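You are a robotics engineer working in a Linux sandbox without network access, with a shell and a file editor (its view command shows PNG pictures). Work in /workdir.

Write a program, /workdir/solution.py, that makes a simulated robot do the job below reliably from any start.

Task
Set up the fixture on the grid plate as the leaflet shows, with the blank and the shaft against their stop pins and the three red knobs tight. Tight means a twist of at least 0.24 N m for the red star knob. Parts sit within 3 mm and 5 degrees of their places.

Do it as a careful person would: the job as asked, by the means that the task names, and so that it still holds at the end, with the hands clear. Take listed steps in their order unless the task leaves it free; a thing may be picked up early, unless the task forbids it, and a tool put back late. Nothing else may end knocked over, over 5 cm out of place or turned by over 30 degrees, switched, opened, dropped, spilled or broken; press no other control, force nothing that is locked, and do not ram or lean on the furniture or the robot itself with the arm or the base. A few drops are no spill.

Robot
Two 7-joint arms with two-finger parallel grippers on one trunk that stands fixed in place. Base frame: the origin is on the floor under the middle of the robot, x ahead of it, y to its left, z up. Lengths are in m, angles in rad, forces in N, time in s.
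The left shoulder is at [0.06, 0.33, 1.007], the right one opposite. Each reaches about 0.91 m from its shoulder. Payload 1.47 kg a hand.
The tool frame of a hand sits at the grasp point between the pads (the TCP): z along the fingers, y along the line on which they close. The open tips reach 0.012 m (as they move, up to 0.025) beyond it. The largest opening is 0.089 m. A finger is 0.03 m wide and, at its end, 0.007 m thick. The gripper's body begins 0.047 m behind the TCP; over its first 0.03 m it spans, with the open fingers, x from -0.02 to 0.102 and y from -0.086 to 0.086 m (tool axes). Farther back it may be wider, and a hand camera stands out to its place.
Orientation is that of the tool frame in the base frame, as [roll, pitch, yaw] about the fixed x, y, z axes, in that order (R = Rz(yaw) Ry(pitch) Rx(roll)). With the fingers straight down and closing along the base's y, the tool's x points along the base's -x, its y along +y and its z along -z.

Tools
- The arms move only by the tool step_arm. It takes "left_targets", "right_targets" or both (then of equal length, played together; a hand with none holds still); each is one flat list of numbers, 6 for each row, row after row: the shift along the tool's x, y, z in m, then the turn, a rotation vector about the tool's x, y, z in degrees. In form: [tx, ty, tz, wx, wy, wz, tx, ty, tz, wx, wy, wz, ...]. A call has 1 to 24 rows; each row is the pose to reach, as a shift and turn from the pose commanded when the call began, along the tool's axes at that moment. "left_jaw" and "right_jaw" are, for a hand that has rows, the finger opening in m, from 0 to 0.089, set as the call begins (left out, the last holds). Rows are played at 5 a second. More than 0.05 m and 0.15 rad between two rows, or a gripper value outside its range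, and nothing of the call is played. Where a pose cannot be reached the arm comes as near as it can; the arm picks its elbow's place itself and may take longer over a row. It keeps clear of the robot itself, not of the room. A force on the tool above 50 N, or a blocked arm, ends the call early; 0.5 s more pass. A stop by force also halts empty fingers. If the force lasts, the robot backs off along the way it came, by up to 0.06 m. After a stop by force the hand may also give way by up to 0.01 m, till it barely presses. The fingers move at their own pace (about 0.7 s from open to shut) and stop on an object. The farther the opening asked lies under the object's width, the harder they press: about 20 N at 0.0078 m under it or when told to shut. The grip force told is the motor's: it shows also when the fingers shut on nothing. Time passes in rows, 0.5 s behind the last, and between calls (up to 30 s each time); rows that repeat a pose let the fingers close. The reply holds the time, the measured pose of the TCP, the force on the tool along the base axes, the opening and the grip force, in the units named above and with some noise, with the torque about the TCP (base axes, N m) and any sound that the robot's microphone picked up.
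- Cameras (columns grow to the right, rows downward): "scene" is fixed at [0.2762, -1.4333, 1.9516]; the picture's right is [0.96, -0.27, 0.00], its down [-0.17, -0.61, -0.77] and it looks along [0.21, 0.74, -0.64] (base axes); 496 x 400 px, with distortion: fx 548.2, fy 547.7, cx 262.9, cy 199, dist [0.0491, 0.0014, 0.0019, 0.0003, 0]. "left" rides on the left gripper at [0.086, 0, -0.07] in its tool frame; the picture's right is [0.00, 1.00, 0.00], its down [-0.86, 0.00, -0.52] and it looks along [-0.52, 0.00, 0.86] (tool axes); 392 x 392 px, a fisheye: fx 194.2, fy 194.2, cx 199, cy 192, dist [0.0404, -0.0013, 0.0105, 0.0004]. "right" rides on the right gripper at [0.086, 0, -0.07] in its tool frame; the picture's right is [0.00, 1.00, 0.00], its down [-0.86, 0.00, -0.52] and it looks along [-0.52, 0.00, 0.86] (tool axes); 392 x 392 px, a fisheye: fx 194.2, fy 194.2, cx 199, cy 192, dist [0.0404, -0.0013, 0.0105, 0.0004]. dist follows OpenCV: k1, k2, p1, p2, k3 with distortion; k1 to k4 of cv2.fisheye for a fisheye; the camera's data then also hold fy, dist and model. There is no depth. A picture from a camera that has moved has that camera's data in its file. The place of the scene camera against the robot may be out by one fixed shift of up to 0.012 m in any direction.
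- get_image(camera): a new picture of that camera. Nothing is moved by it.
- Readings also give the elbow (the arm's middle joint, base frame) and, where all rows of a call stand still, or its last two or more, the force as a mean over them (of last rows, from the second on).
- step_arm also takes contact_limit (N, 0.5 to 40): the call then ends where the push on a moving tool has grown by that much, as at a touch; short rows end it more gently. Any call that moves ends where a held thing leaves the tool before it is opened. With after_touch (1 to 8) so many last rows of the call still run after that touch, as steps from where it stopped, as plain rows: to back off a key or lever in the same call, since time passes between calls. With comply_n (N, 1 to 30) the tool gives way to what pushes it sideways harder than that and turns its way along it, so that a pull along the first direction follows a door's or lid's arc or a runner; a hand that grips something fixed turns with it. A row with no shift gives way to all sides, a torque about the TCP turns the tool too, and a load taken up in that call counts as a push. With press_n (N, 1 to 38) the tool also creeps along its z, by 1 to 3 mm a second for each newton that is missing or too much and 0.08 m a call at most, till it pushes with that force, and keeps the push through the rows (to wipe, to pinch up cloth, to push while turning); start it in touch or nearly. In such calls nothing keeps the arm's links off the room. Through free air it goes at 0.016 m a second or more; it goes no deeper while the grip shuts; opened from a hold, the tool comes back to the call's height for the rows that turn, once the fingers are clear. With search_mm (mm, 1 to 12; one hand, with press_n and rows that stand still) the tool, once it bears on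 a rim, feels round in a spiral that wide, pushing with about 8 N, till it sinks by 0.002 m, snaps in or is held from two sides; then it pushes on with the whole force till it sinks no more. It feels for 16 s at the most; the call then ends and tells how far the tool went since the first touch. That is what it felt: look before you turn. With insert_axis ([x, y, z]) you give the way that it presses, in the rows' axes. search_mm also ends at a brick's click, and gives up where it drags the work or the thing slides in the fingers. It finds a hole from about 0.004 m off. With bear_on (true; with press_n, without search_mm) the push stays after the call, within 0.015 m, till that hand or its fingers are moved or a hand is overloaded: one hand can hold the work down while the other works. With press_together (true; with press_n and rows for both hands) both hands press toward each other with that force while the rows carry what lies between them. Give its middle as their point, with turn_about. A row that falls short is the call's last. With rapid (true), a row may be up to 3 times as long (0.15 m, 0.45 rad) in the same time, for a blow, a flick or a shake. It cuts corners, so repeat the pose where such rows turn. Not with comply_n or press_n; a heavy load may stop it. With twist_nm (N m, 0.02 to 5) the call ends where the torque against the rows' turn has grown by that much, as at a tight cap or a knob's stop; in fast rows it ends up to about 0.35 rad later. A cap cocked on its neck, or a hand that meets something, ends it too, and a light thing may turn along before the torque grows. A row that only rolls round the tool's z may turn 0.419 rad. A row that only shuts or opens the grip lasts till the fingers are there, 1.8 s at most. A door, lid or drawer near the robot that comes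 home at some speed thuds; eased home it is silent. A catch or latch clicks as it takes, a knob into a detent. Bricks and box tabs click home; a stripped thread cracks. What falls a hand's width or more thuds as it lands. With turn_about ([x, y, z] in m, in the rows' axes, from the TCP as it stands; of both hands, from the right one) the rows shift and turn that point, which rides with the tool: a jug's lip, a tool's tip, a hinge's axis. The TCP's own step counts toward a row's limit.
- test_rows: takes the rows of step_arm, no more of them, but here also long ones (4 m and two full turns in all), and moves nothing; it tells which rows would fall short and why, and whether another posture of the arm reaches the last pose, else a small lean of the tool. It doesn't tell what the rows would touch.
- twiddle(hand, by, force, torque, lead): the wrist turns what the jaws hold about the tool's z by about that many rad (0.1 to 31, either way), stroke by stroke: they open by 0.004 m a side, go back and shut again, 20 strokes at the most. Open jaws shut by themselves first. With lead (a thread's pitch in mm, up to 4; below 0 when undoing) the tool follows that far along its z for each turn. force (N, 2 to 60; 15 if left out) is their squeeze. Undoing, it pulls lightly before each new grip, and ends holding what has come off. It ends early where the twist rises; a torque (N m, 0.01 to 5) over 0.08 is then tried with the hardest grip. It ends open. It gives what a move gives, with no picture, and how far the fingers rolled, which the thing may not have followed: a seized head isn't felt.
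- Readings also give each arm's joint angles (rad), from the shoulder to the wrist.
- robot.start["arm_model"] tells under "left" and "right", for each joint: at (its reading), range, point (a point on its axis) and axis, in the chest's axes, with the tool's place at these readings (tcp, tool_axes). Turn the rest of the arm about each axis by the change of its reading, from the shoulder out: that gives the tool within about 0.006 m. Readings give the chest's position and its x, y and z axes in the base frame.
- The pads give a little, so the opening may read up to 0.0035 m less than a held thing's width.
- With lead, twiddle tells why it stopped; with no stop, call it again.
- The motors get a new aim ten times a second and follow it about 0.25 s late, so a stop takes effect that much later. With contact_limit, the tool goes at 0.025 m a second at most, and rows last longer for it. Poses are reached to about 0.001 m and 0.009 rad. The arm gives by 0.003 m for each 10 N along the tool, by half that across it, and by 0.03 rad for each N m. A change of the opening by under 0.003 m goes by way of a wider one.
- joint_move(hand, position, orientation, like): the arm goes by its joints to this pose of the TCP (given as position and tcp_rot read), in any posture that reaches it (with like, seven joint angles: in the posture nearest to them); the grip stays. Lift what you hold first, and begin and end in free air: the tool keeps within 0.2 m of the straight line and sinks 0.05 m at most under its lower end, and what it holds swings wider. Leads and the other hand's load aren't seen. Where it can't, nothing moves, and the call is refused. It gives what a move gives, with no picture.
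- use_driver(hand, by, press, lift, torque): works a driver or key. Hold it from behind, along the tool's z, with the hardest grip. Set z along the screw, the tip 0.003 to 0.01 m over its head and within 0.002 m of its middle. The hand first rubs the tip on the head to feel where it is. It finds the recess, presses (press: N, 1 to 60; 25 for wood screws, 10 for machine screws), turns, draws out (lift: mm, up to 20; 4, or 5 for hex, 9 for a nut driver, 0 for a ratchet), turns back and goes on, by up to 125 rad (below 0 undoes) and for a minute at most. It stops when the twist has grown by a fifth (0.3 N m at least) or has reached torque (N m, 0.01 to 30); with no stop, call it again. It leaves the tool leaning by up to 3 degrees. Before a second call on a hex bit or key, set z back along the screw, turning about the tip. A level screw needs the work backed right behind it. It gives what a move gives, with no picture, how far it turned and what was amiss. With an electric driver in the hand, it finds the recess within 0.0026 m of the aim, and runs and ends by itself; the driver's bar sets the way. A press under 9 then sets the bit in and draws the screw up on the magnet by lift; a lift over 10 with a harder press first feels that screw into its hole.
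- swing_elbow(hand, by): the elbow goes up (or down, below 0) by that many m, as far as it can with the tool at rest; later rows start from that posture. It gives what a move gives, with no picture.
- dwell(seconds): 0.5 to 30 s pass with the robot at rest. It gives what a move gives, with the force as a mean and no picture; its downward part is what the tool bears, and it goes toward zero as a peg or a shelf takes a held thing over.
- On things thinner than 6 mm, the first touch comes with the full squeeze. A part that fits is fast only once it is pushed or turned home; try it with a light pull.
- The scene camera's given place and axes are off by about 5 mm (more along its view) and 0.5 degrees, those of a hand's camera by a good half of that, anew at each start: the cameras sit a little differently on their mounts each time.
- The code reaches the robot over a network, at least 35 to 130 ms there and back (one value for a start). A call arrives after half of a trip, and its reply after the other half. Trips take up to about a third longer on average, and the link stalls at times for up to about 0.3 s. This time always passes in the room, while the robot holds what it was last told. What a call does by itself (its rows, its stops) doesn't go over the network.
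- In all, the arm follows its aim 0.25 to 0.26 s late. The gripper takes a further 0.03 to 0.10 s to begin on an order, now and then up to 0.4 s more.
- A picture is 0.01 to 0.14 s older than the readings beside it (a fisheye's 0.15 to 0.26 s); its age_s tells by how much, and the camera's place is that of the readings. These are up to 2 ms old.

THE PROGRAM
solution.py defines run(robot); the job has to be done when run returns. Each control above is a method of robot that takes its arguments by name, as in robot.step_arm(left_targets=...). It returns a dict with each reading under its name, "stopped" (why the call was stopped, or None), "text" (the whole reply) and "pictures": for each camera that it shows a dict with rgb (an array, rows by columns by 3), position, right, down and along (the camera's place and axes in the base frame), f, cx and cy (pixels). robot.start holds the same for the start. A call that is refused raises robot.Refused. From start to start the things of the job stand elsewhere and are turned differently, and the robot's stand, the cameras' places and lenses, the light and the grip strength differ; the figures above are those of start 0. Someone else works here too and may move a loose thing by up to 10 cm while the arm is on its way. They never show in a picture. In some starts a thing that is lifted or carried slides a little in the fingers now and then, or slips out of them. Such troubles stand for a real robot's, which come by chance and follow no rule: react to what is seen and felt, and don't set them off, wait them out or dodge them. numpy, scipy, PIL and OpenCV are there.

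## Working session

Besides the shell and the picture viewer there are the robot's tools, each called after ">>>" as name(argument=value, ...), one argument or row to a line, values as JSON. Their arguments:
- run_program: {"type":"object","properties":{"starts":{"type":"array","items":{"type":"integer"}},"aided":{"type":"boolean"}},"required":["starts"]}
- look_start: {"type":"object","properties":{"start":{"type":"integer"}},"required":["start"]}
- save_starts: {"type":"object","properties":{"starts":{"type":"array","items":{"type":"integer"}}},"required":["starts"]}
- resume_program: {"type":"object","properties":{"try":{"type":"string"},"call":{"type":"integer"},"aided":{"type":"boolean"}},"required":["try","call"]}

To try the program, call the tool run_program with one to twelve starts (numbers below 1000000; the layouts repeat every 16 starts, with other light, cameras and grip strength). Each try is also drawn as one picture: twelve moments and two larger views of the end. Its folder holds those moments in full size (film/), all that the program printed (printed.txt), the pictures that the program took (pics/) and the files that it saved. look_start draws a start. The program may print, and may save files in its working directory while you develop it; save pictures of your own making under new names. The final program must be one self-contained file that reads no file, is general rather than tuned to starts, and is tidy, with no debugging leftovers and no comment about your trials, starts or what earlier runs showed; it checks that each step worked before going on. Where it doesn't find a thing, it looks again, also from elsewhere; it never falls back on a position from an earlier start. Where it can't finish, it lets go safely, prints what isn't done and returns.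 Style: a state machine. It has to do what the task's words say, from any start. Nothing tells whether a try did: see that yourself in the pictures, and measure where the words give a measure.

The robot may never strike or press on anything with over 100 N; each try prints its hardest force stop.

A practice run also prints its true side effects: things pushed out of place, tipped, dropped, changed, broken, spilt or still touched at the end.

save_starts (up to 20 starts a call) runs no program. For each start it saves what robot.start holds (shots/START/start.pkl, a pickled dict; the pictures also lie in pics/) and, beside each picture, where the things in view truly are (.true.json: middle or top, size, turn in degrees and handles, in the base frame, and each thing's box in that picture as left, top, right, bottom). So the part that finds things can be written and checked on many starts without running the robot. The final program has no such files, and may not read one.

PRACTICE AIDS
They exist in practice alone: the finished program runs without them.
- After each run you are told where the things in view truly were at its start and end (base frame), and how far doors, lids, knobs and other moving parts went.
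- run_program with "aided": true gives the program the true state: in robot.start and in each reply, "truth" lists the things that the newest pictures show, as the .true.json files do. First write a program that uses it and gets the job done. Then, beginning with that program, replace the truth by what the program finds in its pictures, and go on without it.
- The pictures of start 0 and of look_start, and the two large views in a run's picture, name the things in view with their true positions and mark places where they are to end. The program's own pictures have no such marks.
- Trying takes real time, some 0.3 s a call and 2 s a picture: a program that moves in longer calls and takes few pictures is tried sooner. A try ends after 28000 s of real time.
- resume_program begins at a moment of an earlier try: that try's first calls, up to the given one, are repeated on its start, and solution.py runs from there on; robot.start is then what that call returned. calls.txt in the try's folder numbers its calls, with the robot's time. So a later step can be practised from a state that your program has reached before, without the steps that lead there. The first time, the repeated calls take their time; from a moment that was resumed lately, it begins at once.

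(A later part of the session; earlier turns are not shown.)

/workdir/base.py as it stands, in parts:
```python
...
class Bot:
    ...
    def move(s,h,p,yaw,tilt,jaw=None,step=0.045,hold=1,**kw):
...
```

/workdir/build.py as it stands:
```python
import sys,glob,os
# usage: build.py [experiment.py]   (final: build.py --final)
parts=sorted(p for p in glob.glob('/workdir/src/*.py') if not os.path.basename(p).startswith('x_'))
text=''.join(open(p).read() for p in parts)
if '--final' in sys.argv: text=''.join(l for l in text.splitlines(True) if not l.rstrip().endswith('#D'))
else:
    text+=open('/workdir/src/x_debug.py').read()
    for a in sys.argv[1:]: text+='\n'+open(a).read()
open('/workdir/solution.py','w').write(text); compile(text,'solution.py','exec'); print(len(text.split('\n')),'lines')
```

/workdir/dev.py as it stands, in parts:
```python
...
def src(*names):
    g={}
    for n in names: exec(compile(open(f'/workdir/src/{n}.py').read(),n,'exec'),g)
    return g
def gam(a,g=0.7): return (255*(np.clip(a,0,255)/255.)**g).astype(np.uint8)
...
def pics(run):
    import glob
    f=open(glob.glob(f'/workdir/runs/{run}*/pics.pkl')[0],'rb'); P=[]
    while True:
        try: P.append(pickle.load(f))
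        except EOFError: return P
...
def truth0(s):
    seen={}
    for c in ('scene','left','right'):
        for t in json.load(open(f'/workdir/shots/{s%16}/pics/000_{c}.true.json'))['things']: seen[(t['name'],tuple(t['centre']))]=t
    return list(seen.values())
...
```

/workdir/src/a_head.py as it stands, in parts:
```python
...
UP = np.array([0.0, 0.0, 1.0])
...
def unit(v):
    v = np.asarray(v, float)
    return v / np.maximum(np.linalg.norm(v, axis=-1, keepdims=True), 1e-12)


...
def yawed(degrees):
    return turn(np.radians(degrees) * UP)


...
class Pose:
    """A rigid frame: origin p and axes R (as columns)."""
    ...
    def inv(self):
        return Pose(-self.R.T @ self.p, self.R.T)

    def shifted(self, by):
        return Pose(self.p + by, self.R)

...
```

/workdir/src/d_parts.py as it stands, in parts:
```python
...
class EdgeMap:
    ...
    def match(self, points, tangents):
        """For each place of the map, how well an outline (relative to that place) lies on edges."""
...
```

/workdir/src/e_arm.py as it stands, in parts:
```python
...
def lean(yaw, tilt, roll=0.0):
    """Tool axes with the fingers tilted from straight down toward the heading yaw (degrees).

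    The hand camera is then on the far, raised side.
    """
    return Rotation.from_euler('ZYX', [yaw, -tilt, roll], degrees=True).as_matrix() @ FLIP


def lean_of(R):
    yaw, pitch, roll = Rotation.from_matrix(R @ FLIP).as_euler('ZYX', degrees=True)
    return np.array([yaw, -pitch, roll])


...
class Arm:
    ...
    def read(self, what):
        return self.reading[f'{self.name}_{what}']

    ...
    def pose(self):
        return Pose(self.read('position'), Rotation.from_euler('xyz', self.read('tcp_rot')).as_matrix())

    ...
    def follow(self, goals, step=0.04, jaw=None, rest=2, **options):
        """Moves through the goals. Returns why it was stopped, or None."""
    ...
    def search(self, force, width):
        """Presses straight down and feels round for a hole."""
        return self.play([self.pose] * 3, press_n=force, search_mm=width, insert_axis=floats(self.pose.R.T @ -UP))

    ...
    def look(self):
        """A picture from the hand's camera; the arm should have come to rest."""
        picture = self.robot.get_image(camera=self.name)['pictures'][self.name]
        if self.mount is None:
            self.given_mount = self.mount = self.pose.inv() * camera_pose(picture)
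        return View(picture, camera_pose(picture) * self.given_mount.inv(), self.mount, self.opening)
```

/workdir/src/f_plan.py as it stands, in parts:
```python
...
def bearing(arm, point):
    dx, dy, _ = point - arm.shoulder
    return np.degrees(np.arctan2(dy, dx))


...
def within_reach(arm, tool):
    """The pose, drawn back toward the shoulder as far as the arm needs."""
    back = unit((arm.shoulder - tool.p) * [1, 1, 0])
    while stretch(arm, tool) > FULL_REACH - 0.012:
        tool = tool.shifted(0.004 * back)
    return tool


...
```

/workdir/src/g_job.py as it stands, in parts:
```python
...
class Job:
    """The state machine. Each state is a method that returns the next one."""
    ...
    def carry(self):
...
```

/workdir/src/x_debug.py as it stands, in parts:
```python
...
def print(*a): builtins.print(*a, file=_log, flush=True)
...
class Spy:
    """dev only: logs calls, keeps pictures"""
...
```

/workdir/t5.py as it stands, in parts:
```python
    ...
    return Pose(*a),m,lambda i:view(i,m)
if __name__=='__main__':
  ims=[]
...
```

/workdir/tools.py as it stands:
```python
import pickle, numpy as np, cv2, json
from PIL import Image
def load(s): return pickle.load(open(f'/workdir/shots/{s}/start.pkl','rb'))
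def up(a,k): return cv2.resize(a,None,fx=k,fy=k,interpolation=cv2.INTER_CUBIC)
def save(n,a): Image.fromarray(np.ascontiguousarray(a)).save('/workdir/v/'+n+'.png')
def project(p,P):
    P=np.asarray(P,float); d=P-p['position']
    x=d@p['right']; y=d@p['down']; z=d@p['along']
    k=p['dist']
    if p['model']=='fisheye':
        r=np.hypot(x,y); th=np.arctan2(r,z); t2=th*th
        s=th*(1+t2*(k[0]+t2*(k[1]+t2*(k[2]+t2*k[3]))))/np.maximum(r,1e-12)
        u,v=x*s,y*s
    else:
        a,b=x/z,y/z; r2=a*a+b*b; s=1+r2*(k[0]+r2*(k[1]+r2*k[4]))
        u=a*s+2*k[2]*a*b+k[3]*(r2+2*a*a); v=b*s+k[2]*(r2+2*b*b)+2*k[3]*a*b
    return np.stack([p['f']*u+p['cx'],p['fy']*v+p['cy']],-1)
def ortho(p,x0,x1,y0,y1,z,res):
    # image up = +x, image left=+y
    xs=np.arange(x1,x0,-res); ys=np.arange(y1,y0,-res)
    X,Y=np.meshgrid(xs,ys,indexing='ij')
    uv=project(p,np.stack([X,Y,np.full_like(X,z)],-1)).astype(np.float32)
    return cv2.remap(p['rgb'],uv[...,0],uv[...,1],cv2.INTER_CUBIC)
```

View /workdir/v/a.png

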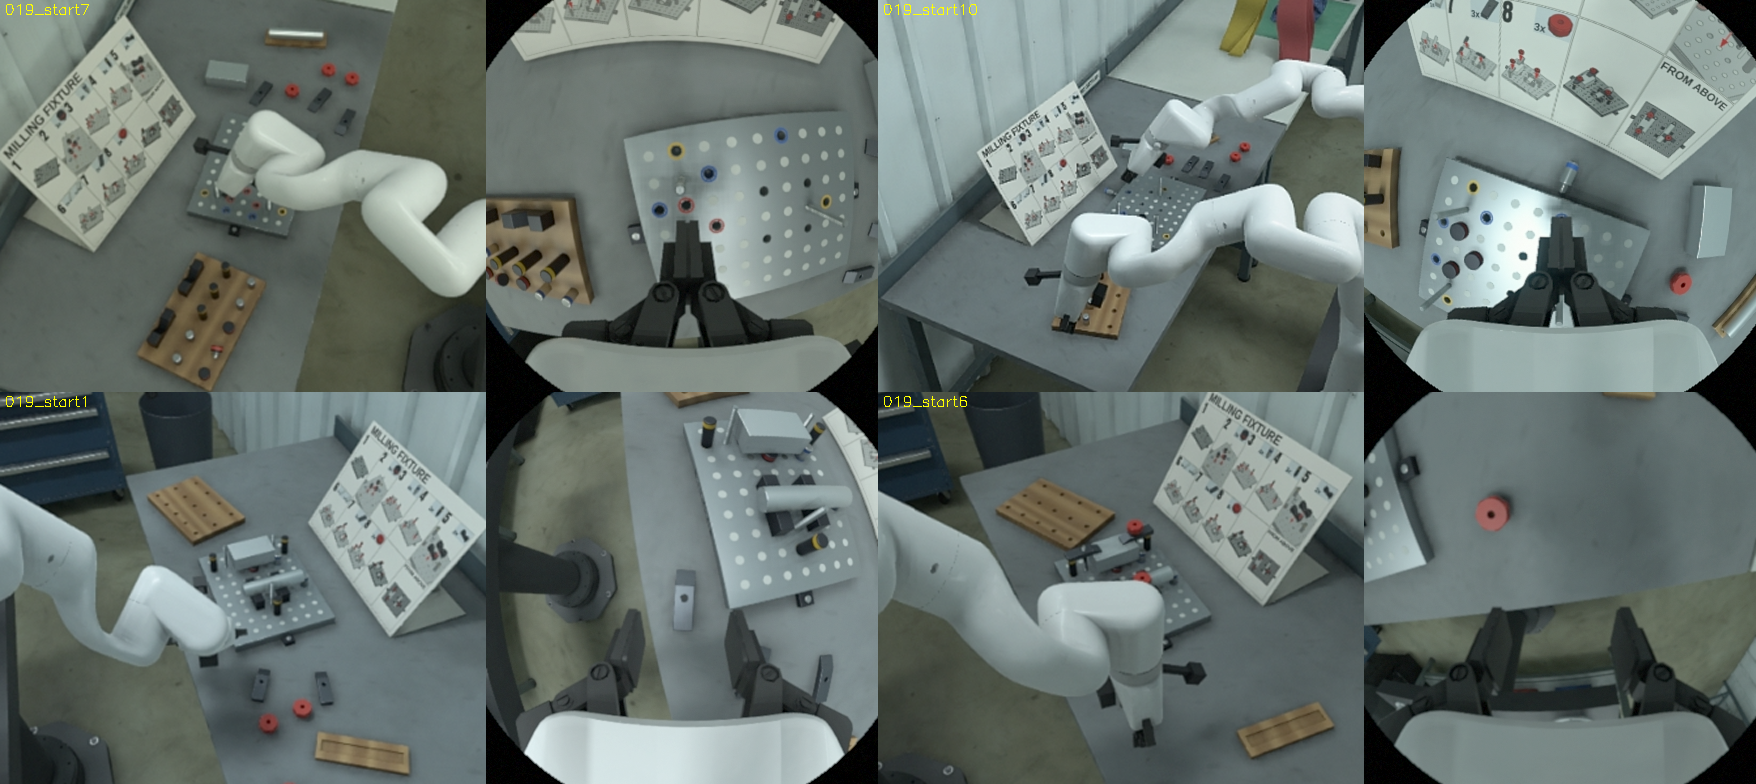

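```bash
cd /workdir && for r in 1 6 9 2; do echo "--- $r"; ./lg 019_start$r | grep -A100 search_bench | grep -E "^(found|refit|in hand|width|placed|sink|searched|plan)" | sed 's/  */ /g; s/\(\.[0-9][0-9][0-9][0-9]\)[0-9]*/\1/g' | tr '\n' ' ' | sed 's/plan/\nplan/g; s/found/\n/g' | cut -c1-330; done; tail -12 runs/019_start9/log.txt | sed 's/ T\[[^]]*\]//; s/ q\[[^]]*\]//' | cut -c1-200
```

```text
--- 1
--- 6

 blank [ 0.875 -0.3275 0.7405] 155.4845 0.8563 
 shaft [ 0.8122 -0.4899 0.7635] 173.3126 0.8059 
 star knob [ 0.592 -0.5163 0.7405] 0.0 0.8956 
 star knob [ 0.5781 -0.3872 0.7405] 0.0 0.8877 
 star knob [ 0.6473 -0.396 0.7405] 0.0 0.8656 
 strap clamp [ 0.7266 -0.3076 0.7405] 119.0086 0.7190 
 strap clamp [ 0.6556 -0.3147 0.7405] 88.3885 0.7014 
 strap clamp [ 0.5432 -0.3118 0.7405] 78.2933 0.6967 
plan 2.8215 right 25 [ 0.8122 -0.4899 0.7635] -6.6873 [ 0.7274 -0.1047 0.8012] -0.0959 False refit [0.3019 0.1166 0. ] 0.0768 0.8979 width 0.03 [0.2849 0.0857 0.0324] in hand [-0.88 0. 0.19 0.68] 0.03 in hand [-0.26 -2.93 2.01 0.66] 0.03 placed [-1.7635 -0.0148 0. ] 0.0144 0.5763 
plan 1.0546 right 40 [ 0.875 -0.3275 0.7405] -24.5154 [0.7216 0.0038 0.7745] -0.0959 False refit [0.0974 0.4082 0. ] -0.0650 1.0 width 0.056 [ 0.5929 0.4509 -0.4726] in hand [-0.5 0. 0.07 0.62] 0.056 in hand [ 0.31 -3.04 0.86 0.94] 0.056 placed [0.4629 0.4631 0. ] 1.2688 0.7685 
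plan 1.8356 right 35 [ 0.7266 -0.3076 0.7405] 119.0086 [0.7796 0.0097 0.8105] 179.9040 False refit [-1.4657 1.0493 0. ] -1.8098 0.4480 width 0.024 [ 0.229 -0.2531 0.6182] in hand [1.05 0. 0.36 0.74] 0.024 in hand [ 0.05 -1.82 2.01 0.8 ] 0.024 sink [-0.3388 0.1436 18.8797] searched [-0.7388 -0.3564 -0.2203] placed [-0.2543 -0.548
plan 0.8915 right 20 [ 0.5432 -0.3118 0.7405] 78.2933 [ 0.7194 -0.1402 0.8105] 89.9040 False refit [0.4628 1.165 0. ] 2.3221 0.5511 width 0.0243 [-0.2453 0.0848 0.2877] in hand [-1.02 0. 0.21 0.62] 0.0243 in hand [-1.63 -1.35 0.82 0.69] 0.0243 sink [-0.2601 0.3735 0.1993] placed [-0.2348 -0.0155 0. ] 0.1123 0.8117 
plan 0.6456 right 15 [ 0.6556 -0.3147 0.7405] 88.3885 [0.6596 0.0099 0.8105] -0.0959 False refit [0.1315 1.0037 0. ] 1.2423 0.5212 width 0.0242 [-0.4693 -0.3184 0.482 ] in hand [-0.91 0. 0.28 0.76] 0.0242 in hand [-0.73 0.33 0.47 0.76] 0.0242 sink [ 0.3583 -0.5501 -0.0012] placed [-0.7697 -0.9138 0. ] -0.8985 0.8719 
plan 1.7284 right 40 [ 0.592 -0.5163 0.7405] -19.9999 [0.7796 0.0097 0.8225] 77.7763 False refit [-0.4274 0.1746 0. ] 0.0 0.8285 width 0.0355 [0.0066 0.0727 0.0446] in hand [0.19 0. 0.26 0.74] 0.0355 in hand [-0.03 -3.08 0.17 0.81] 0.0355 placed [-0.558 -0.0509 0. ] 0.0 0.8571 
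plan 0.8704 right 0 [ 0.6473 -0.396 0.7405] -10.0000 [ 0.7194 -0.1402 0.8225] 98.5680 False refit [ 0.2555 -0.2498 0. ] 0.0 0.6788 width 0.0357 [-0.1544 -0.0545 0.291 ] in hand [-0.82 0. 0.34 0.63] 0.0357 in hand [-3.35 -2.27 0.36 0.76] 0.0357 placed [ 1.186 -0.0121 0. ] 0.0 0.6368 
plan 0.8705 right 0 [ 0.5781 -0.3872 0.7405] -10.0000 [0.6596 0.0099 0.8225] 112.0537 False refit [0. 0. 0.] 0.0 0.0 
--- 9

 blank [ 0.8456 -0.3374 0.74 ] 13.8678 0.8838 
 shaft [ 0.8256 -0.5152 0.763 ] 16.8775 0.7183 
 star knob [ 0.6907 -0.4621 0.74 ] 0.0 0.8971 
 star knob [ 0.5546 -0.4168 0.74 ] 0.0 0.8878 
 star knob [ 0.6551 -0.5326 0.74 ] 0.0 0.8500 
 strap clamp [ 0.6345 -0.2874 0.74 ] 88.6265 0.7926 
 strap clamp [ 0.6859 -0.3003 0.74 ] 75.0303 0.7851 
 strap clamp [ 0.5787 -0.2574 0.74 ] 101.7587 0.7451 
plan 3.0244 right 35 [ 0.8256 -0.5152 0.763 ] 16.8775 [ 0.7279 -0.1047 0.8007] -0.0793 False refit [-0.4528 -0.0808 0. ] -0.1076 0.8249 width 0.03 [0.5967 0.4216 0.6034] in hand [-0.11 0. 0.15 0.23] 0.03 in hand [ 2.63 -7.21 0.7 0.52] 0.03 placed [-0.3707 -0.1317 0. ] 0.0976 0.6373 
plan 0.3684 right 35 [ 0.8456 -0.3374 0.74 ] 13.8678 [0.722 0.0038 0.774 ] -0.0793 False refit [-0.0215 -0.397 0. ] 0.1523 1.0 width 0.0558 [-0.81 -0.1558 0.2019] in hand [-2.51 0. 0.14 0.65] 0.0558 in hand [ 0.55 -3.63 4.75 0.63] 0.0558 
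--- 2

 blank [ 0.8328 -0.2738 0.7401] 17.7108 0.8690 
 shaft [ 0.7835 -0.4834 0.7631] 175.9403 0.8190 
 star knob [ 0.5767 -0.5094 0.7401] 0.0 0.9143 
 star knob [ 0.722 -0.417 0.7401] 0.0 0.8946 
 star knob [ 0.6162 -0.4153 0.7401] 0.0 0.8777 
 strap clamp [ 0.688 -0.3054 0.7401] 82.5893 0.7769 
 strap clamp [ 0.6369 -0.3362 0.7401] 87.9594 0.7304 
 strap clamp [ 0.574 -0.334 0.7401] 73.2396 0.6980 
plan 2.7349 right 15 [ 0.7835 -0.4834 0.7631] -4.0596 [ 0.728 -0.1043 0.8008] -0.1558 False refit [1.196 0.2146 0. ] -0.1844 0.8516 width 0.03 [-0.3434 0.2386 -0.6395] in hand [-0.21 0. 0.37 0.83] 0.03 in hand [-0.05 -0.58 0.63 0.81] 0.03 placed [ 0.3822 -0.143 0. ] 0.1238 0.5879 
plan 0.3671 right 35 [ 0.8328 -0.2738 0.7401] 17.7108 [0.7223 0.0042 0.7741] -0.1558 False refit [0.2549 0.0852 0. ] 0.2915 1.0 width 0.0558 [-0.2504 -0.5346 -0.0408] in hand [-0.68 0. 0.02 0.73] 0.0558 in hand [-0.94 -1.19 1.24 0.75] 0.0558 placed [0.7104 0.2793 0. ] -0.9870 0.6033 
plan 2.2569 right 35 [ 0.688 -0.3054 0.7401] 82.5893 [0.7803 0.01 0.8101] 179.8441 False refit [-0.2387 -0.019 0. ] -0.9605 0.6445 width 0.024 [ 0.4542 -0.091 0.1603] in hand [0.06 0. 0.18 0.79] 0.024 in hand [-0.35 -1.72 0.32 0.85] 0.024 sink [ 0.8466 -0.3627 0.4633] placed [-0.2544 -0.0326 0. ] -359.0695 0.8830 
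plan 0.8678 right 20 [ 0.574 -0.334 0.7401] 73.2396 [ 0.7199 -0.1398 0.8101] 89.8441 False refit [-0.1021 -0.2345 0. ] 1.0960 0.6350 width 0.0242 [-0.1746 -0.5172 0.0298] in hand [0.79 0. 0.22 0.71] 0.0242 in hand [1.2 1.06 1.41 0.68] 0.0242 sink [0.5408 0.6003 0.4002] placed [0.4347 1.0081 0. ] -0.2151 0.8185 
plan 0.6663 right 15 [ 0.6369 -0.3362 0.7401] 87.9594 [0.6603 0.0104 0.8101] -0.1558 False refit [0.7094 0.4949 0. ] 0.1524 0.6351 width 0.0241 [0.2019 0.2549 0.1241] in hand [-1.45 0. 0.18 0.84] 0.0241 in hand [1.62 4.28 1.21 0.8 ] 0.0241 sink [0.8182 0.2249 0.2005] placed [0.8306 0.6191 0. ] 0.0625 0.8878 
plan 1.7284 right 40 [ 0.5767 -0.5094 0.7401] -19.9999 [0.7803 0.01 0.8221] 77.7625 False refit [0.4776 0.3829 0. ] 0.0 0.8428 width 0.036 [ 0.1443 0.2197 -0.5133] in hand [0.57 0. 0.12 0.77] 0.036 in hand [-0.05 -2.39 1.51 0.81] 0.036 placed [-0.383 -0.195 0. ] 0.0 0.9285 
plan 0.8696 right 0 [ 0.6162 -0.4153 0.7401] -10.0000 [ 0.7199 -0.1398 0.8221] 98.5693 False refit [ 0.9237 -0.3506 0. ] 0.0 0.6841 width 0.0355 [-0.7434 0.0242 -0.0669] in hand [-0.36 0. 0.16 0.62] 0.0355 in hand [-3.18 -2.22 1.3 0.75] 0.0355 placed [0.758 0.003 0. ] 0.0 0.6394 
plan 0.8700 right 0 [ 0.722 -0.417 0.7401] -10.0000 [0.6603 0.0104 0.8221] 112.0429 False refit [ 0.8345 -0.0013 0. ] 0.0 0.7127 width 0.0351 [ 0.7909 -0.0943 -0.1669] in hand [-0.14 0. 0.21 0.59] 0.0351 in hand [-5.25 -3.66 1.69 0.69] 0.0351 placed [-0.4961 -0.1021 0. ] 0.0 0.6501 
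in hand [ 0.55 -3.63  4.75  0.63] 0.0558
== lay_blank blank
  #342 608.1 step r n3 [0.7139, 0.0008, 0.8369] [-0.1, 35.1, -0.1] F[-0.5, 0.0, -5.3] o0.0558 g27.9   
  #343 609.3 step r n3 [0.7144, 0.0005, 0.8353] [-0.1, 35.1, -0.2] F[0.2, 0.9, -5.3] o0.0558 g27.8   
  #344 610.4 step r n3 [0.7138, 0.001, 0.8358] [-0.1, 35.1, -0.2] F[0.1, 0.5, -5.4] o0.0558 g27.9   
  #345 611.5 step r n3 [0.7138, 0.001, 0.8357] [-0.1, 35.1, -0.2] F[0.9, -0.3, -5.5] o0.0558 g28.1   
  #346 613.9 step r n10 [0.7133, 0.0017, 0.8125] [-0.1, 35.0, -0.1] F[-0.5, 1.1, -4.9] o0.0558 g27.8 {'contact_limit': 5} STOP 9: touch 
TROUBLE the blank met something on the way down
  #347 pic 59 scene
  #348 pic 60 right
  #349 615.7 step r n6 [0.7114, 0.001, 0.8723] [-0.0, 35.1, -0.2] F[-0.3, -1.0, -6.6] o0.0558 g27.8   
  #350 pic 61 right
```

```bash
cd /workdir && cat > t14.py <<'EOF'
# slide in hand from truth: centre at approach (in grip tool frame) vs at carry
from dev import *
import re,glob
g=src('a_head','b_view','c_plate','d_parts','e_arm'); globals().update(g)
np.set_printoptions(precision=1,suppress=True)
for run in sorted(sum([glob.glob(f'runs/{a}*') for a in sys.argv[1:]],[])):
    P=pics(run[5:]+'/') if False else None
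    f=open(run+'/pics.pkl','rb'); P=[]
    while True:
        try: P.append(pickle.load(f))
        except EOFError: break
    L=open(run+'/log.txt').read().split('\n'); grip=None; last=None; out=[]
    for k,l in enumerate(L):
        if l.startswith('width'):
            m=re.search(r'n\d+ (\[.*?\]) (\[.*?\])',L[k-1]); grip=Pose(eval(m[1]),lean(*eval(m[2]))); t0=last
        m=re.match(r'  #\d+ pic (\d+) (\w+)',l)
        if m:
            p=P[int(m[1])]; last=p
            if p['tag'].startswith('carry') and grip is not None and p['cam']!='scene' and p['truth']:
                h=p['cam']; T=Pose(p['state'][h+'_position'],Rotation.from_euler('xyz',p['state'][h+'_tcp_rot']).as_matrix())
                things=lambda q: q['truth']['things'] if isinstance(q['truth'],dict) else q['truth']
                a=min(things(t0),key=lambda t:np.linalg.norm(t['centre']-grip.p)); b=min(things(p),key=lambda t:np.linalg.norm(t['centre']-T.p))
                d=(T.inv()(b['centre'])-grip.inv()(a['centre'])); d=lean(0,lean_of(T.R)[1])@d*1000
                if a['name']==b['name'] and np.linalg.norm(d)>1.5: out.append(f"{p['tag'][6:]} {d} size{np.round(np.array(b['size'])*1000)}")
                grip=None
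    print(run,out)
print(b)
print({t['name'] for s in range(16) for t in truth0(s)})
EOF
python3 t14.py 018 019
```

```text
runs/018_start1 []
runs/018_start2 []
runs/018_start3 []
runs/018_start4 ['heel post [ 0.2 -1.5  0.3] size[18. 18. 60.]']
runs/019_start1 []
runs/019_start10 ['stop pin [ 50.9  -7.3 -52.5] size[16. 16. 40.]']
runs/019_start2 []
runs/019_start5 []
runs/019_start6 []
runs/019_start7 []
runs/019_start8 ['rest pad [ 0.6  0.8 -2.2] size[24. 24. 24.]']
runs/019_start9 []
{'name': 'square aluminium blank', 'centre': [0.721, 0.004, 0.837], 'size': [0.056, 0.1, 0.036], 'yaw': -90.0, 'tilt': 6, 'foot_top_z': [0.814, 0.86]}
{'black vee block', 'blue-banded stop pin', 'turned aluminium shaft', 'steel strap clamp', 'square aluminium blank', 'red-banded rest pad', 'yellow-banded heel post'}
```

```bash
cd /workdir && sed -i "s/if a\['name'\]==b\['name'\] and np.linalg.norm(d)>1.5: out.append(f\"{p\['tag'\]\[6:\]} {d} size{np.round(np.array(b\['size'\])\*1000)}\")/if a['name']==b['name'] and (np.linalg.norm(d)>1.5 or b.get('tilt',0)>1): out.append(f\"{p['tag'][6:]} {d} tilt {b.get('tilt')}\")/; /^print(b)/d; /^print({t/d" t14.py && python3 t14.py 018 019; python3 - <<'EOF'
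from dev import *
for run in ('019_start7','019_start10'):
    P=pics(run)
    for p in P[-3:]:
        T=p['truth']; T=T['things'] if isinstance(T,dict) else T
        print(run,p['cam'],[t for t in T if t.get('tilt')])
print(json.load(open('shots/0/pics/000_scene.true.json')).keys())
print([t['name'] for t in pics('019_start6')[-1]['truth']])
EOF
grep -E "^(width|lifted)" -B1 runs/019_start9/log.txt | tail -4 | cut -c1-150; grep -A3 "== carry blank" runs/019_start{9,2,6}/log.txt | cut -c1-170
```

```text
runs/018_start1 []
runs/018_start2 []
runs/018_start3 []
runs/018_start4 ['heel post [ 0.2 -1.5  0.3] tilt 1']
runs/019_start1 []
runs/019_start10 ['stop pin [ 50.9  -7.3 -52.5] tilt 90']
runs/019_start2 []
runs/019_start5 []
runs/019_start6 []
runs/019_start7 []
runs/019_start8 ['rest pad [ 0.6  0.8 -2.2] tilt 1']
runs/019_start9 ['blank [-1.3 -0.4  0.3] tilt 6']
019_start7 scene [{'name': 'red-banded rest pad', 'centre': [0.67, 0.354, 0.77], 'size': [0.024, 0.024, 0.024], 'yaw': -135.0, 'tilt': 74, 'foot_top_z': [0.752, 0.787]}]
019_start7 left [{'name': 'red-banded rest pad', 'centre': [0.67, 0.354, 0.77], 'size': [0.024, 0.024, 0.024], 'yaw': -135.0, 'tilt': 74, 'foot_top_z': [0.752, 0.787]}]
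019_start7 left [{'name': 'red-banded rest pad', 'centre': [0.67, 0.354, 0.77], 'size': [0.024, 0.024, 0.024], 'yaw': -135.0, 'tilt': 74, 'foot_top_z': [0.752, 0.787]}]
019_start10 scene [{'name': 'blue-banded stop pin', 'centre': [0.862, -0.099, 0.748], 'size': [0.016, 0.016, 0.04], 'yaw': -94.0, 'tilt': 90, 'foot_top_z': [0.737, 0.759]}]
019_start10 right [{'name': 'blue-banded stop pin', 'centre': [0.862, -0.099, 0.748], 'size': [0.016, 0.016, 0.04], 'yaw': -94.0, 'tilt': 90, 'foot_top_z': [0.737, 0.759]}]
019_start10 right [{'name': 'blue-banded stop pin', 'centre': [0.862, -0.099, 0.748], 'size': [0.016, 0.016, 0.04], 'yaw': -94.0, 'tilt': 90, 'foot_top_z': [0.737, 0.759]}]
dict_keys(['time_s', 'things'])
['red-banded rest pad', 'red-banded rest pad', 'red-banded rest pad', 'blue-banded stop pin', 'blue-banded stop pin', 'blue-banded stop pin', 'blue-banded stop pin', 'yellow-banded heel post', 'yellow-banded heel post', 'yellow-banded heel post', 'black vee block', 'black vee block', 'square aluminium blank', 'turned aluminium shaft', 'steel strap clamp', 'steel strap clamp']
  #336 596.6 step r n2 [0.8398, -0.3392, 0.7745] [14.3, 34.9, 0.2] F[-0.4, 1.5, 0.3] T[-0.05, -0.18, 0.05] o0.0558 g27.4 q[0.1, 1.0, -0.1, 1.2, 0.8, 0
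width 0.0558 [-0.81   -0.1558  0.2019]
  #337 598.0 step r n4 [0.8393, -0.3387, 0.7942] [14.3, 34.8, 0.2] F[0.2, 0.3, -5.0] T[0.0, 0.02, -0.01] o0.0558 g28.0 q[0.1, 1.0, -0.2, 1.3, 0.8, 0.4
lifted 0.0558 28.0
runs/019_start9/log.txt:== carry blank
runs/019_start9/log.txt-  #338 603.0 step r n22 [0.7191, 0.0054, 0.8588] [-0.3, 35.9, -0.1] F[-7.1, -2.8, 2.9] T[-0.06, -0.2, -0.08] o0.0558 g27.8 q[1.1, 0.9, -0.7, 1.5, 
runs/019_start9/log.txt-  #339 605.5 step r n10 [0.7154, 0.0031, 0.8465] [-0.1, 34.1, 0.0] F[0.2, 1.3, -5.6] T[-0.01, 0.0, -0.01] o0.0558 g28.1 q[1.1, 0.9, -0.7, 1.5, 0.4
runs/019_start9/log.txt-  #340 606.9 step r n4 [0.7157, 0.0039, 0.8532] [-0.1, 35.1, -0.2] F[-0.6, 0.2, -6.3] T[0.02, 0.04, -0.03] o0.0558 g28.1 q[1.1, 0.9, -0.7, 1.5, 0.
--
runs/019_start2/log.txt:== carry blank
runs/019_start2/log.txt-  #336 618.2 step r n20 [0.7168, 0.0053, 0.8541] [0.0, 35.1, -0.0] F[0.6, 1.2, -5.6] T[0.01, 0.01, 0.0] o0.0558 g27.7 q[1.0, 0.9, -0.7, 1.5, 0.3, 
runs/019_start2/log.txt-  #337 pic 58 right
runs/019_start2/log.txt-in hand [-0.68  0.    0.02  0.73] 0.0558
--
runs/019_start6/log.txt:== carry blank
runs/019_start6/log.txt-  #341 600.2 step r n22 [0.714, 0.0015, 0.8613] [-0.1, 39.9, 0.1] F[0.9, 0.0, -5.7] T[-0.01, 0.04, 0.0] o0.056 g27.4 q[1.0, 0.8, -0.7, 1.6, 0.2, 0
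runs/019_start6/log.txt-  #342 602.8 step r n10 [0.713, 0.0051, 0.8581] [0.0, 39.9, 0.1] F[-0.2, 0.6, -6.2] T[0.01, 0.04, -0.02] o0.056 g27.2 q[1.1, 0.9, -0.7, 1.6, 0.2, 
runs/019_start6/log.txt-  #343 pic 58 right
```

```bash
cd /workdir
cat > e7.py <<'EOF'
def run(robot):
    robot=Spy(robot)
    try:
        rng=np.random.default_rng(int(abs(robot.start['left_position'][0])*1e6))
        job=Job(robot); carry=job.carry
        def drop():
            m=job.move; arm=m.arm; kind=job.step.kind
            if kind.pegs and rng.random()<0.35 and not job.relay: return carry()
            goal=m.end*job.held.inv(); f=rng.random()
            a,b=lean_of(arm.pose.R),lean_of(goal.R)
            p=arm.pose.p+f*(goal.p-arm.pose.p); low=(arm.pose*job.held).p[2]+kind.low[2]-(0.012 if kind.pegs else 0)
            p[2]=arm.pose.p[2]+0.847-low
            g=within_reach(arm,Pose(p,lean(*(a+f*(b-a)))))
            arm.follow([within_reach(arm,Pose([*arm.pose.p[:2],p[2]],arm.pose.R)),g],rest=0)
            c=(arm.pose*job.held).p.copy(); d=unit((goal.p-arm.pose.p)*[1,1,0])
            arm.follow([within_reach(arm,g.shifted(0.06*d+0.02*UP))],jaw=min(0.089,m.grasp.width+0.012))
            print('DROP',kind.name,c)
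            robot.tag=f'drop {kind.name} {c[0]:.3f} {c[1]:.3f}'
            h=bearing(arm,c)
            for lat,back in ((0,0.07),(0.09,0.03),(-0.09,0.03)):
                T=within_reach(arm,Pose([c[0],c[1],job.plate.p[2]+0.135]+yawed(h)@[-back,lat,0],lean(h,30)))
                arm.follow([T],jaw=0.089,rest=3); arm.look()
            job.steps.remove(job.step)
            return job.choose
        job.carry=drop; job.tighten=lambda: None
        approach=job.approach
        def safe():
            try: return approach()
            except Trouble: job.stock.remove(job.move.thing); job.steps.remove(job.step); return job.choose
        job.approach=safe
        pick=job.pick
        def safe2():
            try: return pick()
            except Trouble:
                job.move.arm.grip(job.move.grasp.open); job.stock.remove(job.move.thing); job.steps.remove(job.step); return job.choose
        job.pick=safe2
        job.run()
    except Exception:
        import traceback; print(traceback.format_exc()); builtins.print(traceback.format_exc()[-300:])
EOF
python3 build.py e7.py
```

```text
1267 lines
```

>>> run_program(
  starts=[19,27,28,30],
  aided=true,
)

```text
start 19: the program ran to its end; ended at 74 s after 42 calls; force stops 0; side effects: none; picture: runs/020_start19/film.png
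truly, at the start (base frame, m): red-banded rest pad middle [0.685, 0.346, 0.76], turned -110.0 degrees; red-banded rest pad middle [0.668, 0.298, 0.76], turned -110.0 degrees; red-banded rest pad middle [0.651, 0.25, 0.76], turned -110.0 degrees; blue-banded stop pin middle [0.634, 0.202, 0.768], turned -110.0 degrees; blue-banded stop pin middle [0.617, 0.154, 0.768], turned -110.0 degrees; blue-banded stop pin middle [0.74, 0.327, 0.768], turned -110.0 degrees; blue-banded stop pin middle [0.723, 0.279, 0.768], turned -110.0 degrees; yellow-banded heel post middle [0.706, 0.231, 0.778], turned -110.0 degrees; yellow-banded heel post middle [0.688, 0.183, 0.778], turned -110.0 degrees; yellow-banded heel post middle [0.671, 0.135, 0.778], turned -110.0 degrees; black vee block middle [0.782, 0.267, 0.768], turned -110.0 degrees; black vee block middle [0.742, 0.154, 0.768], turned -110.0 degrees; square aluminium blank middle [0.829, -0.346, 0.758], turned -81.0 degrees; turned aluminium shaft middle [0.76, -0.531, 0.763], turned -78.0 degrees; steel strap clamp middle [0.542, -0.277, 0.746], turned -95.0 degrees; steel strap clamp middle [0.652, -0.31, 0.746], turned -84.0 degrees
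truly, at the end (base frame, m): red-banded rest pad middle [0.685, 0.346, 0.76], turned -110.0 degrees; red-banded rest pad middle [0.668, 0.298, 0.76], turned -110.0 degrees; red-banded rest pad middle [0.651, 0.25, 0.76], turned -108.0 degrees; blue-banded stop pin middle [0.634, 0.202, 0.768], turned -110.0 degrees; blue-banded stop pin middle [0.617, 0.154, 0.768], turned -110.0 degrees; blue-banded stop pin middle [0.74, 0.327, 0.768], turned -110.0 degrees; blue-banded stop pin middle [0.723, 0.279, 0.768], turned -110.0 degrees; yellow-banded heel post middle [0.706, 0.231, 0.778], turned -110.0 degrees; yellow-banded heel post middle [0.688, 0.183, 0.778], turned -110.0 degrees; yellow-banded heel post middle [0.671, 0.135, 0.778], turned -110.0 degrees; black vee block middle [0.782, 0.267, 0.768], turned -110.0 degrees; black vee block middle [0.742, 0.154, 0.768], turned -110.0 degrees; square aluminium blank middle [0.829, -0.346, 0.758], turned -81.0 degrees; turned aluminium shaft middle [0.76, -0.531, 0.763], turned -78.0 degrees; steel strap clamp middle [0.542, -0.277, 0.746], turned -95.0 degrees; steel strap clamp middle [0.652, -0.31, 0.746], turned -84.0 degrees
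TROUBLE rest pad drop lost

start 27: the program ran to its end; ended at 615 s after 387 calls; force stops 0; side effects: none; picture: runs/020_start27/film.png
truly, at the start (base frame, m): red-banded rest pad middle [0.677, 0.349, 0.76], turned -102.0 degrees; red-banded rest pad middle [0.666, 0.299, 0.76], turned -102.0 degrees; red-banded rest pad middle [0.655, 0.249, 0.76], turned -102.0 degrees; blue-banded stop pin middle [0.645, 0.199, 0.768], turned -102.0 degrees; blue-banded stop pin middle [0.634, 0.149, 0.768], turned -102.0 degrees; blue-banded stop pin middle [0.734, 0.336, 0.768], turned -102.0 degrees; blue-banded stop pin middle [0.723, 0.287, 0.768], turned -102.0 degrees; yellow-banded heel post middle [0.712, 0.237, 0.778], turned -102.0 degrees; yellow-banded heel post middle [0.701, 0.187, 0.778], turned -102.0 degrees; yellow-banded heel post middle [0.69, 0.137, 0.778], turned -102.0 degrees; black vee block middle [0.783, 0.283, 0.768], turned -102.0 degrees; black vee block middle [0.758, 0.165, 0.768], turned -102.0 degrees; square aluminium blank middle [0.859, -0.337, 0.758], turned -70.0 degrees; turned aluminium shaft middle [0.846, -0.455, 0.763], turned -110.0 degrees; steel strap clamp middle [0.559, -0.271, 0.746], turned -69.0 degrees; steel strap clamp middle [0.633, -0.332, 0.746], turned -79.0 degrees
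truly, at the end (base frame, m): red-banded rest pad middle [0.683, 0.278, 0.772], turned -162.0 degrees; red-banded rest pad middle [0.704, 0.153, 0.772], turned -112.0 degrees; red-banded rest pad middle [0.664, 0.171, 0.772], turned -102.0 degrees; blue-banded stop pin middle [0.78, -0.02, 0.77], turned -79.0 degrees; blue-banded stop pin middle [0.636, 0.074, 0.748], turned -94.0 degrees; blue-banded stop pin middle [0.665, 0.091, 0.748], turned 45.0 degrees; blue-banded stop pin middle [0.75, 0.04, 0.77], turned -125.0 degrees; yellow-banded heel post middle [0.686, 0.181, 0.79], turned -104.0 degrees; yellow-banded heel post middle [0.81, 0.01, 0.78], turned -80.0 degrees; yellow-banded heel post middle [0.716, -0.155, 0.792], turned -73.0 degrees; black vee block middle [0.78, 0.284, 0.768], turned -103.0 degrees; black vee block middle [0.768, 0.197, 0.78], turned 83.0 degrees; square aluminium blank middle [0.833, -0.272, 0.758], turned -66.0 degrees; turned aluminium shaft middle [0.83, -0.427, 0.767], turned -109.0 degrees; steel strap clamp middle [0.737, -0.007, 0.768], turned -101.0 degrees; steel strap clamp middle [0.642, -0.218, 0.768], turned -116.0 degrees

start 28: the program ran to its end; ended at 540 s after 325 calls; force stops 0; side effects: none; picture: runs/020_start28/film.png
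truly, at the start (base frame, m): red-banded rest pad middle [0.664, 0.367, 0.76], turned -94.0 degrees; red-banded rest pad middle [0.661, 0.316, 0.76], turned -94.0 degrees; red-banded rest pad middle [0.658, 0.265, 0.76], turned -94.0 degrees; blue-banded stop pin middle [0.654, 0.214, 0.768], turned -94.0 degrees; blue-banded stop pin middle [0.651, 0.163, 0.768], turned -94.0 degrees; blue-banded stop pin middle [0.722, 0.363, 0.768], turned -94.0 degrees; blue-banded stop pin middle [0.719, 0.312, 0.768], turned -94.0 degrees; yellow-banded heel post middle [0.715, 0.261, 0.778], turned -94.0 degrees; yellow-banded heel post middle [0.712, 0.21, 0.778], turned -94.0 degrees; yellow-banded heel post middle [0.709, 0.159, 0.778], turned -94.0 degrees; black vee block middle [0.779, 0.317, 0.768], turned -94.0 degrees; black vee block middle [0.771, 0.197, 0.768], turned -94.0 degrees; square aluminium blank middle [0.853, -0.33, 0.758], turned -94.0 degrees; turned aluminium shaft middle [0.783, -0.478, 0.763], turned -92.0 degrees; steel strap clamp middle [0.572, -0.27, 0.746], turned -113.0 degrees; steel strap clamp middle [0.639, -0.29, 0.746], turned -107.0 degrees
truly, at the end (base frame, m): red-banded rest pad middle [0.668, 0.313, 0.772], turned -101.0 degrees; red-banded rest pad middle [0.73, 0.114, 0.752], turned -5.0 degrees; red-banded rest pad middle [0.72, -0.02, 0.762], turned -126.0 degrees; blue-banded stop pin middle [0.701, 0.0, 0.77], turned -91.0 degrees; blue-banded stop pin middle [0.81, -0.11, 0.77], turned -107.0 degrees; blue-banded stop pin middle [0.684, 0.126, 0.748], turned 83.0 degrees; blue-banded stop pin middle [0.761, 0.122, 0.748], turned 67.0 degrees; yellow-banded heel post middle [0.64, 0.002, 0.771], turned -171.0 degrees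; yellow-banded heel post middle [0.663, 0.085, 0.749], turned 68.0 degrees; yellow-banded heel post middle [0.81, 0.01, 0.78], turned -80.0 degrees; black vee block middle [0.743, -0.005, 0.772], turned -81.0 degrees; black vee block middle [0.698, -0.074, 0.782], turned -91.0 degrees; square aluminium blank middle [0.835, -0.3, 0.758], turned -93.0 degrees; turned aluminium shaft middle [0.638, -0.455, 0.755], turned -142.0 degrees; steel strap clamp middle [0.671, -0.174, 0.768], turned -127.0 degrees; steel strap clamp middle [0.961, -0.009, 0.746], turned 112.0 degrees

start 30: the program ran to its end; ended at 581 s after 373 calls; force stops 0; side effects: none; picture: runs/020_start30/film.png
truly, at the start (base frame, m): red-banded rest pad middle [0.633, 0.325, 0.76], turned -87.0 degrees; red-banded rest pad middle [0.636, 0.274, 0.76], turned -87.0 degrees; red-banded rest pad middle [0.639, 0.223, 0.76], turned -87.0 degrees; blue-banded stop pin middle [0.642, 0.173, 0.768], turned -87.0 degrees; blue-banded stop pin middle [0.644, 0.122, 0.768], turned -87.0 degrees; blue-banded stop pin middle [0.691, 0.328, 0.768], turned -87.0 degrees; blue-banded stop pin middle [0.694, 0.278, 0.768], turned -87.0 degrees; yellow-banded heel post middle [0.697, 0.227, 0.778], turned -87.0 degrees; yellow-banded heel post middle [0.699, 0.176, 0.778], turned -87.0 degrees; yellow-banded heel post middle [0.702, 0.125, 0.778], turned -87.0 degrees; black vee block middle [0.753, 0.29, 0.768], turned -87.0 degrees; black vee block middle [0.76, 0.17, 0.768], turned -87.0 degrees; square aluminium blank middle [0.821, -0.339, 0.758], turned -58.0 degrees; turned aluminium shaft middle [0.838, -0.522, 0.763], turned -119.0 degrees; steel strap clamp middle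 [0.588, -0.302, 0.746], turned -88.0 degrees; steel strap clamp middle [0.632, -0.297, 0.746], turned -88.0 degrees
truly, at the end (base frame, m): red-banded rest pad middle [0.679, 0.09, 0.752], turned -37.0 degrees; red-banded rest pad middle [0.683, 0.165, 0.772], turned 27.0 degrees; red-banded rest pad middle [0.546, 0.132, 0.752], turned 85.0 degrees; blue-banded stop pin middle [0.641, 0.173, 0.768], turned -81.0 degrees; blue-banded stop pin middle [0.78, -0.02, 0.77], turned -51.0 degrees; blue-banded stop pin middle [0.663, 0.26, 0.768], turned -140.0 degrees; blue-banded stop pin middle [0.75, 0.04, 0.77], turned -101.0 degrees; yellow-banded heel post middle [0.672, 0.104, 0.769], turned -45.0 degrees; yellow-banded heel post middle [0.717, -0.093, 0.792], turned -38.0 degrees; yellow-banded heel post middle [0.718, 0.108, 0.79], turned -89.0 degrees; black vee block middle [0.791, 0.071, 0.771], turned -81.0 degrees; black vee block middle [0.748, 0.105, 0.77], turned -95.0 degrees; square aluminium blank middle [0.774, -0.181, 0.78], turned -76.0 degrees; turned aluminium shaft middle [0.729, -0.403, 0.755], turned -102.0 degrees; steel strap clamp middle [0.549, -0.263, 0.746], turned -88.0 degrees; steel strap clamp middle [0.648, -0.239, 0.752], turned -175.0 degrees
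```

```bash
cd /workdir; grep -c DROP runs/020*/log.txt
```

```text
runs/020_start19/log.txt:0
runs/020_start27/log.txt:16
runs/020_start28/log.txt:13
runs/020_start30/log.txt:18
```

```bash
cd /workdir; cat > t15.py <<'EOF'
from dev import *
import re
NAME={'rest pad':'pad','stop pin':'pin','heel post':'post','vee block':'vee','blank':'blank','shaft':'shaft','strap clamp':'strap','star knob':'knob'}
def drops(run):
    P=pics(run); out=[]; i=0
    while i<len(P):
        if P[i]['tag'].startswith('drop ') and len(P[i]['tag'].split())>3 and P[i]['tag'][-1].isdigit():
            w=P[i]['tag'].split(); name=' '.join(w[1:-2]); c=np.array(list(map(float,w[-2:])))
            T={(t['name'],tuple(t['centre'])):t for p in P[i+2:i+3] for t in p['truth'] if NAME[name] in t['name']}
            prev={(t['name'],tuple(np.round(t['centre'],2))) for p in P[:i] for t in p['truth'] or []}
            new=[t for k,t in T.items() if (k[0],tuple(np.round(k[1],2))) not in prev]
            out.append((i,name,c,new)); i+=3
        else: i+=1
    return P,out
if __name__=='__main__':
  ims=[]
  for run in ('020_start27','020_start28','020_start30'):
    P,D=drops(run)
    for i,name,c,new in D:
        print(run[-2:],i,name,[(np.round(np.array(t['centre'][:2])-c,3).tolist(),t['centre'][2],t.get('tilt',0)) for t in new])
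        im=gam(P[i]['rgb'][40:260,90:310],0.7).copy(); cv2.putText(im,f'{run[-2:]} {i} {name}',(2,12),0,0.45,(255,255,0),1); ims.append(im)
  ims+=[ims[0]*0]*(-len(ims)%8)
  save('a',np.vstack([np.hstack(ims[k:k+8]) for k in range(0,len(ims),8)]))
EOF
python3 t15.py; tail -9 runs/020_start19/log.txt | head -6 | cut -c1-230
```

```text
27 11 rest pad [([0.001, -0.001], 0.772, 0)]
27 15 rest pad [([-0.006, 0.018], 0.772, 90)]
27 19 rest pad [([0.019, 0.107], 0.772, 90), ([0.001, 0.0], 0.772, 0)]
27 23 stop pin [([-0.027, -0.012], 0.748, 90)]
27 33 stop pin [([-0.056, 0.007], 0.748, 90), ([-0.027, 0.024], 0.748, 90)]
27 40 heel post [([-0.001, 0.003], 0.792, 0)]
27 44 heel post [([0.0, -0.004], 0.79, 0)]
27 48 vee block [([0.016, 0.11], 0.78, 180)]
27 57 shaft [([-0.007, 0.004], 0.767, 1)]
27 61 blank [([0.007, -0.016], 0.758, 0)]
27 65 strap clamp [([-0.022, 0.006], 0.768, 0)]
27 69 strap clamp []
27 73 strap clamp [([0.0, -0.001], 0.768, 0)]
27 77 star knob []
27 81 star knob []
27 85 star knob []
28 11 rest pad [([0.005, 0.005], 0.752, 90)]
28 18 rest pad [([0.0, 0.0], 0.772, 0)]
28 25 stop pin [([-0.03, 0.008], 0.77, 90)]
28 29 stop pin [([0.017, 0.026], 0.748, 90)]
28 33 stop pin [([0.002, 0.011], 0.748, 90)]
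28 40 heel post [([-0.053, 0.002], 0.749, 90)]
28 44 heel post [([0.005, -0.027], 0.771, 90)]
28 48 vee block [([-0.018, -0.043], 0.772, 90)]
28 52 vee block [([-0.001, -0.001], 0.782, 0)]
28 60 shaft [([-0.129, -0.088], 0.755, 8)]
28 64 blank [([0.0, -0.01], 0.758, 0)]
28 68 strap clamp [([0.189, -0.003], 0.746, 180)]
28 72 strap clamp [([-0.008, 0.001], 0.768, 180)]
30 11 rest pad [([-0.064, 0.192], 0.76, 0), ([-0.02, 0.027], 0.772, 90)]
30 15 rest pad [([-0.111, -0.037], 0.752, 180)]
30 19 rest pad [([0.048, 0.021], 0.774, 180)]
30 23 stop pin []
30 33 stop pin [([-0.028, 0.026], 0.768, 90)]
30 37 heel post [([0.003, -0.003], 0.79, 0)]
30 41 heel post [([0.001, -0.001], 0.792, 0)]
30 45 heel post [([0.033, 0.037], 0.769, 90)]
30 49 vee block [([0.039, 0.023], 0.771, 107)]
30 53 vee block [([0.003, -0.009], 0.77, 23)]
30 61 shaft [([-0.015, -0.01], 0.758, 154)]
30 65 blank [([-0.001, -0.003], 0.78, 0)]
30 69 strap clamp [([-0.01, 0.002], 0.752, 90)]
30 73 strap clamp []
30 77 strap clamp [([-0.044, 0.02], 0.746, 180)]
30 81 star knob []
30 85 star knob []
30 89 star knob []
  #37 71.9 step l n4 [0.7474, 0.0111, 0.8228] [-9.7, 19.6, -0.2] F[-0.4, -1.0, 0.4] T[0.0, 0.0, 0.02] o0.0 g22.9 q[0.6, 1.0, -0.3, 1.1, 0.2, 0.7, 0.2]   
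  #38 pic 11 left
in hand [0.   0.   0.48 0.  ] 0.0
in hand [0.   0.   0.48 0.  ] 0.0
TROUBLE lost
  #39 pic 12 scene
```

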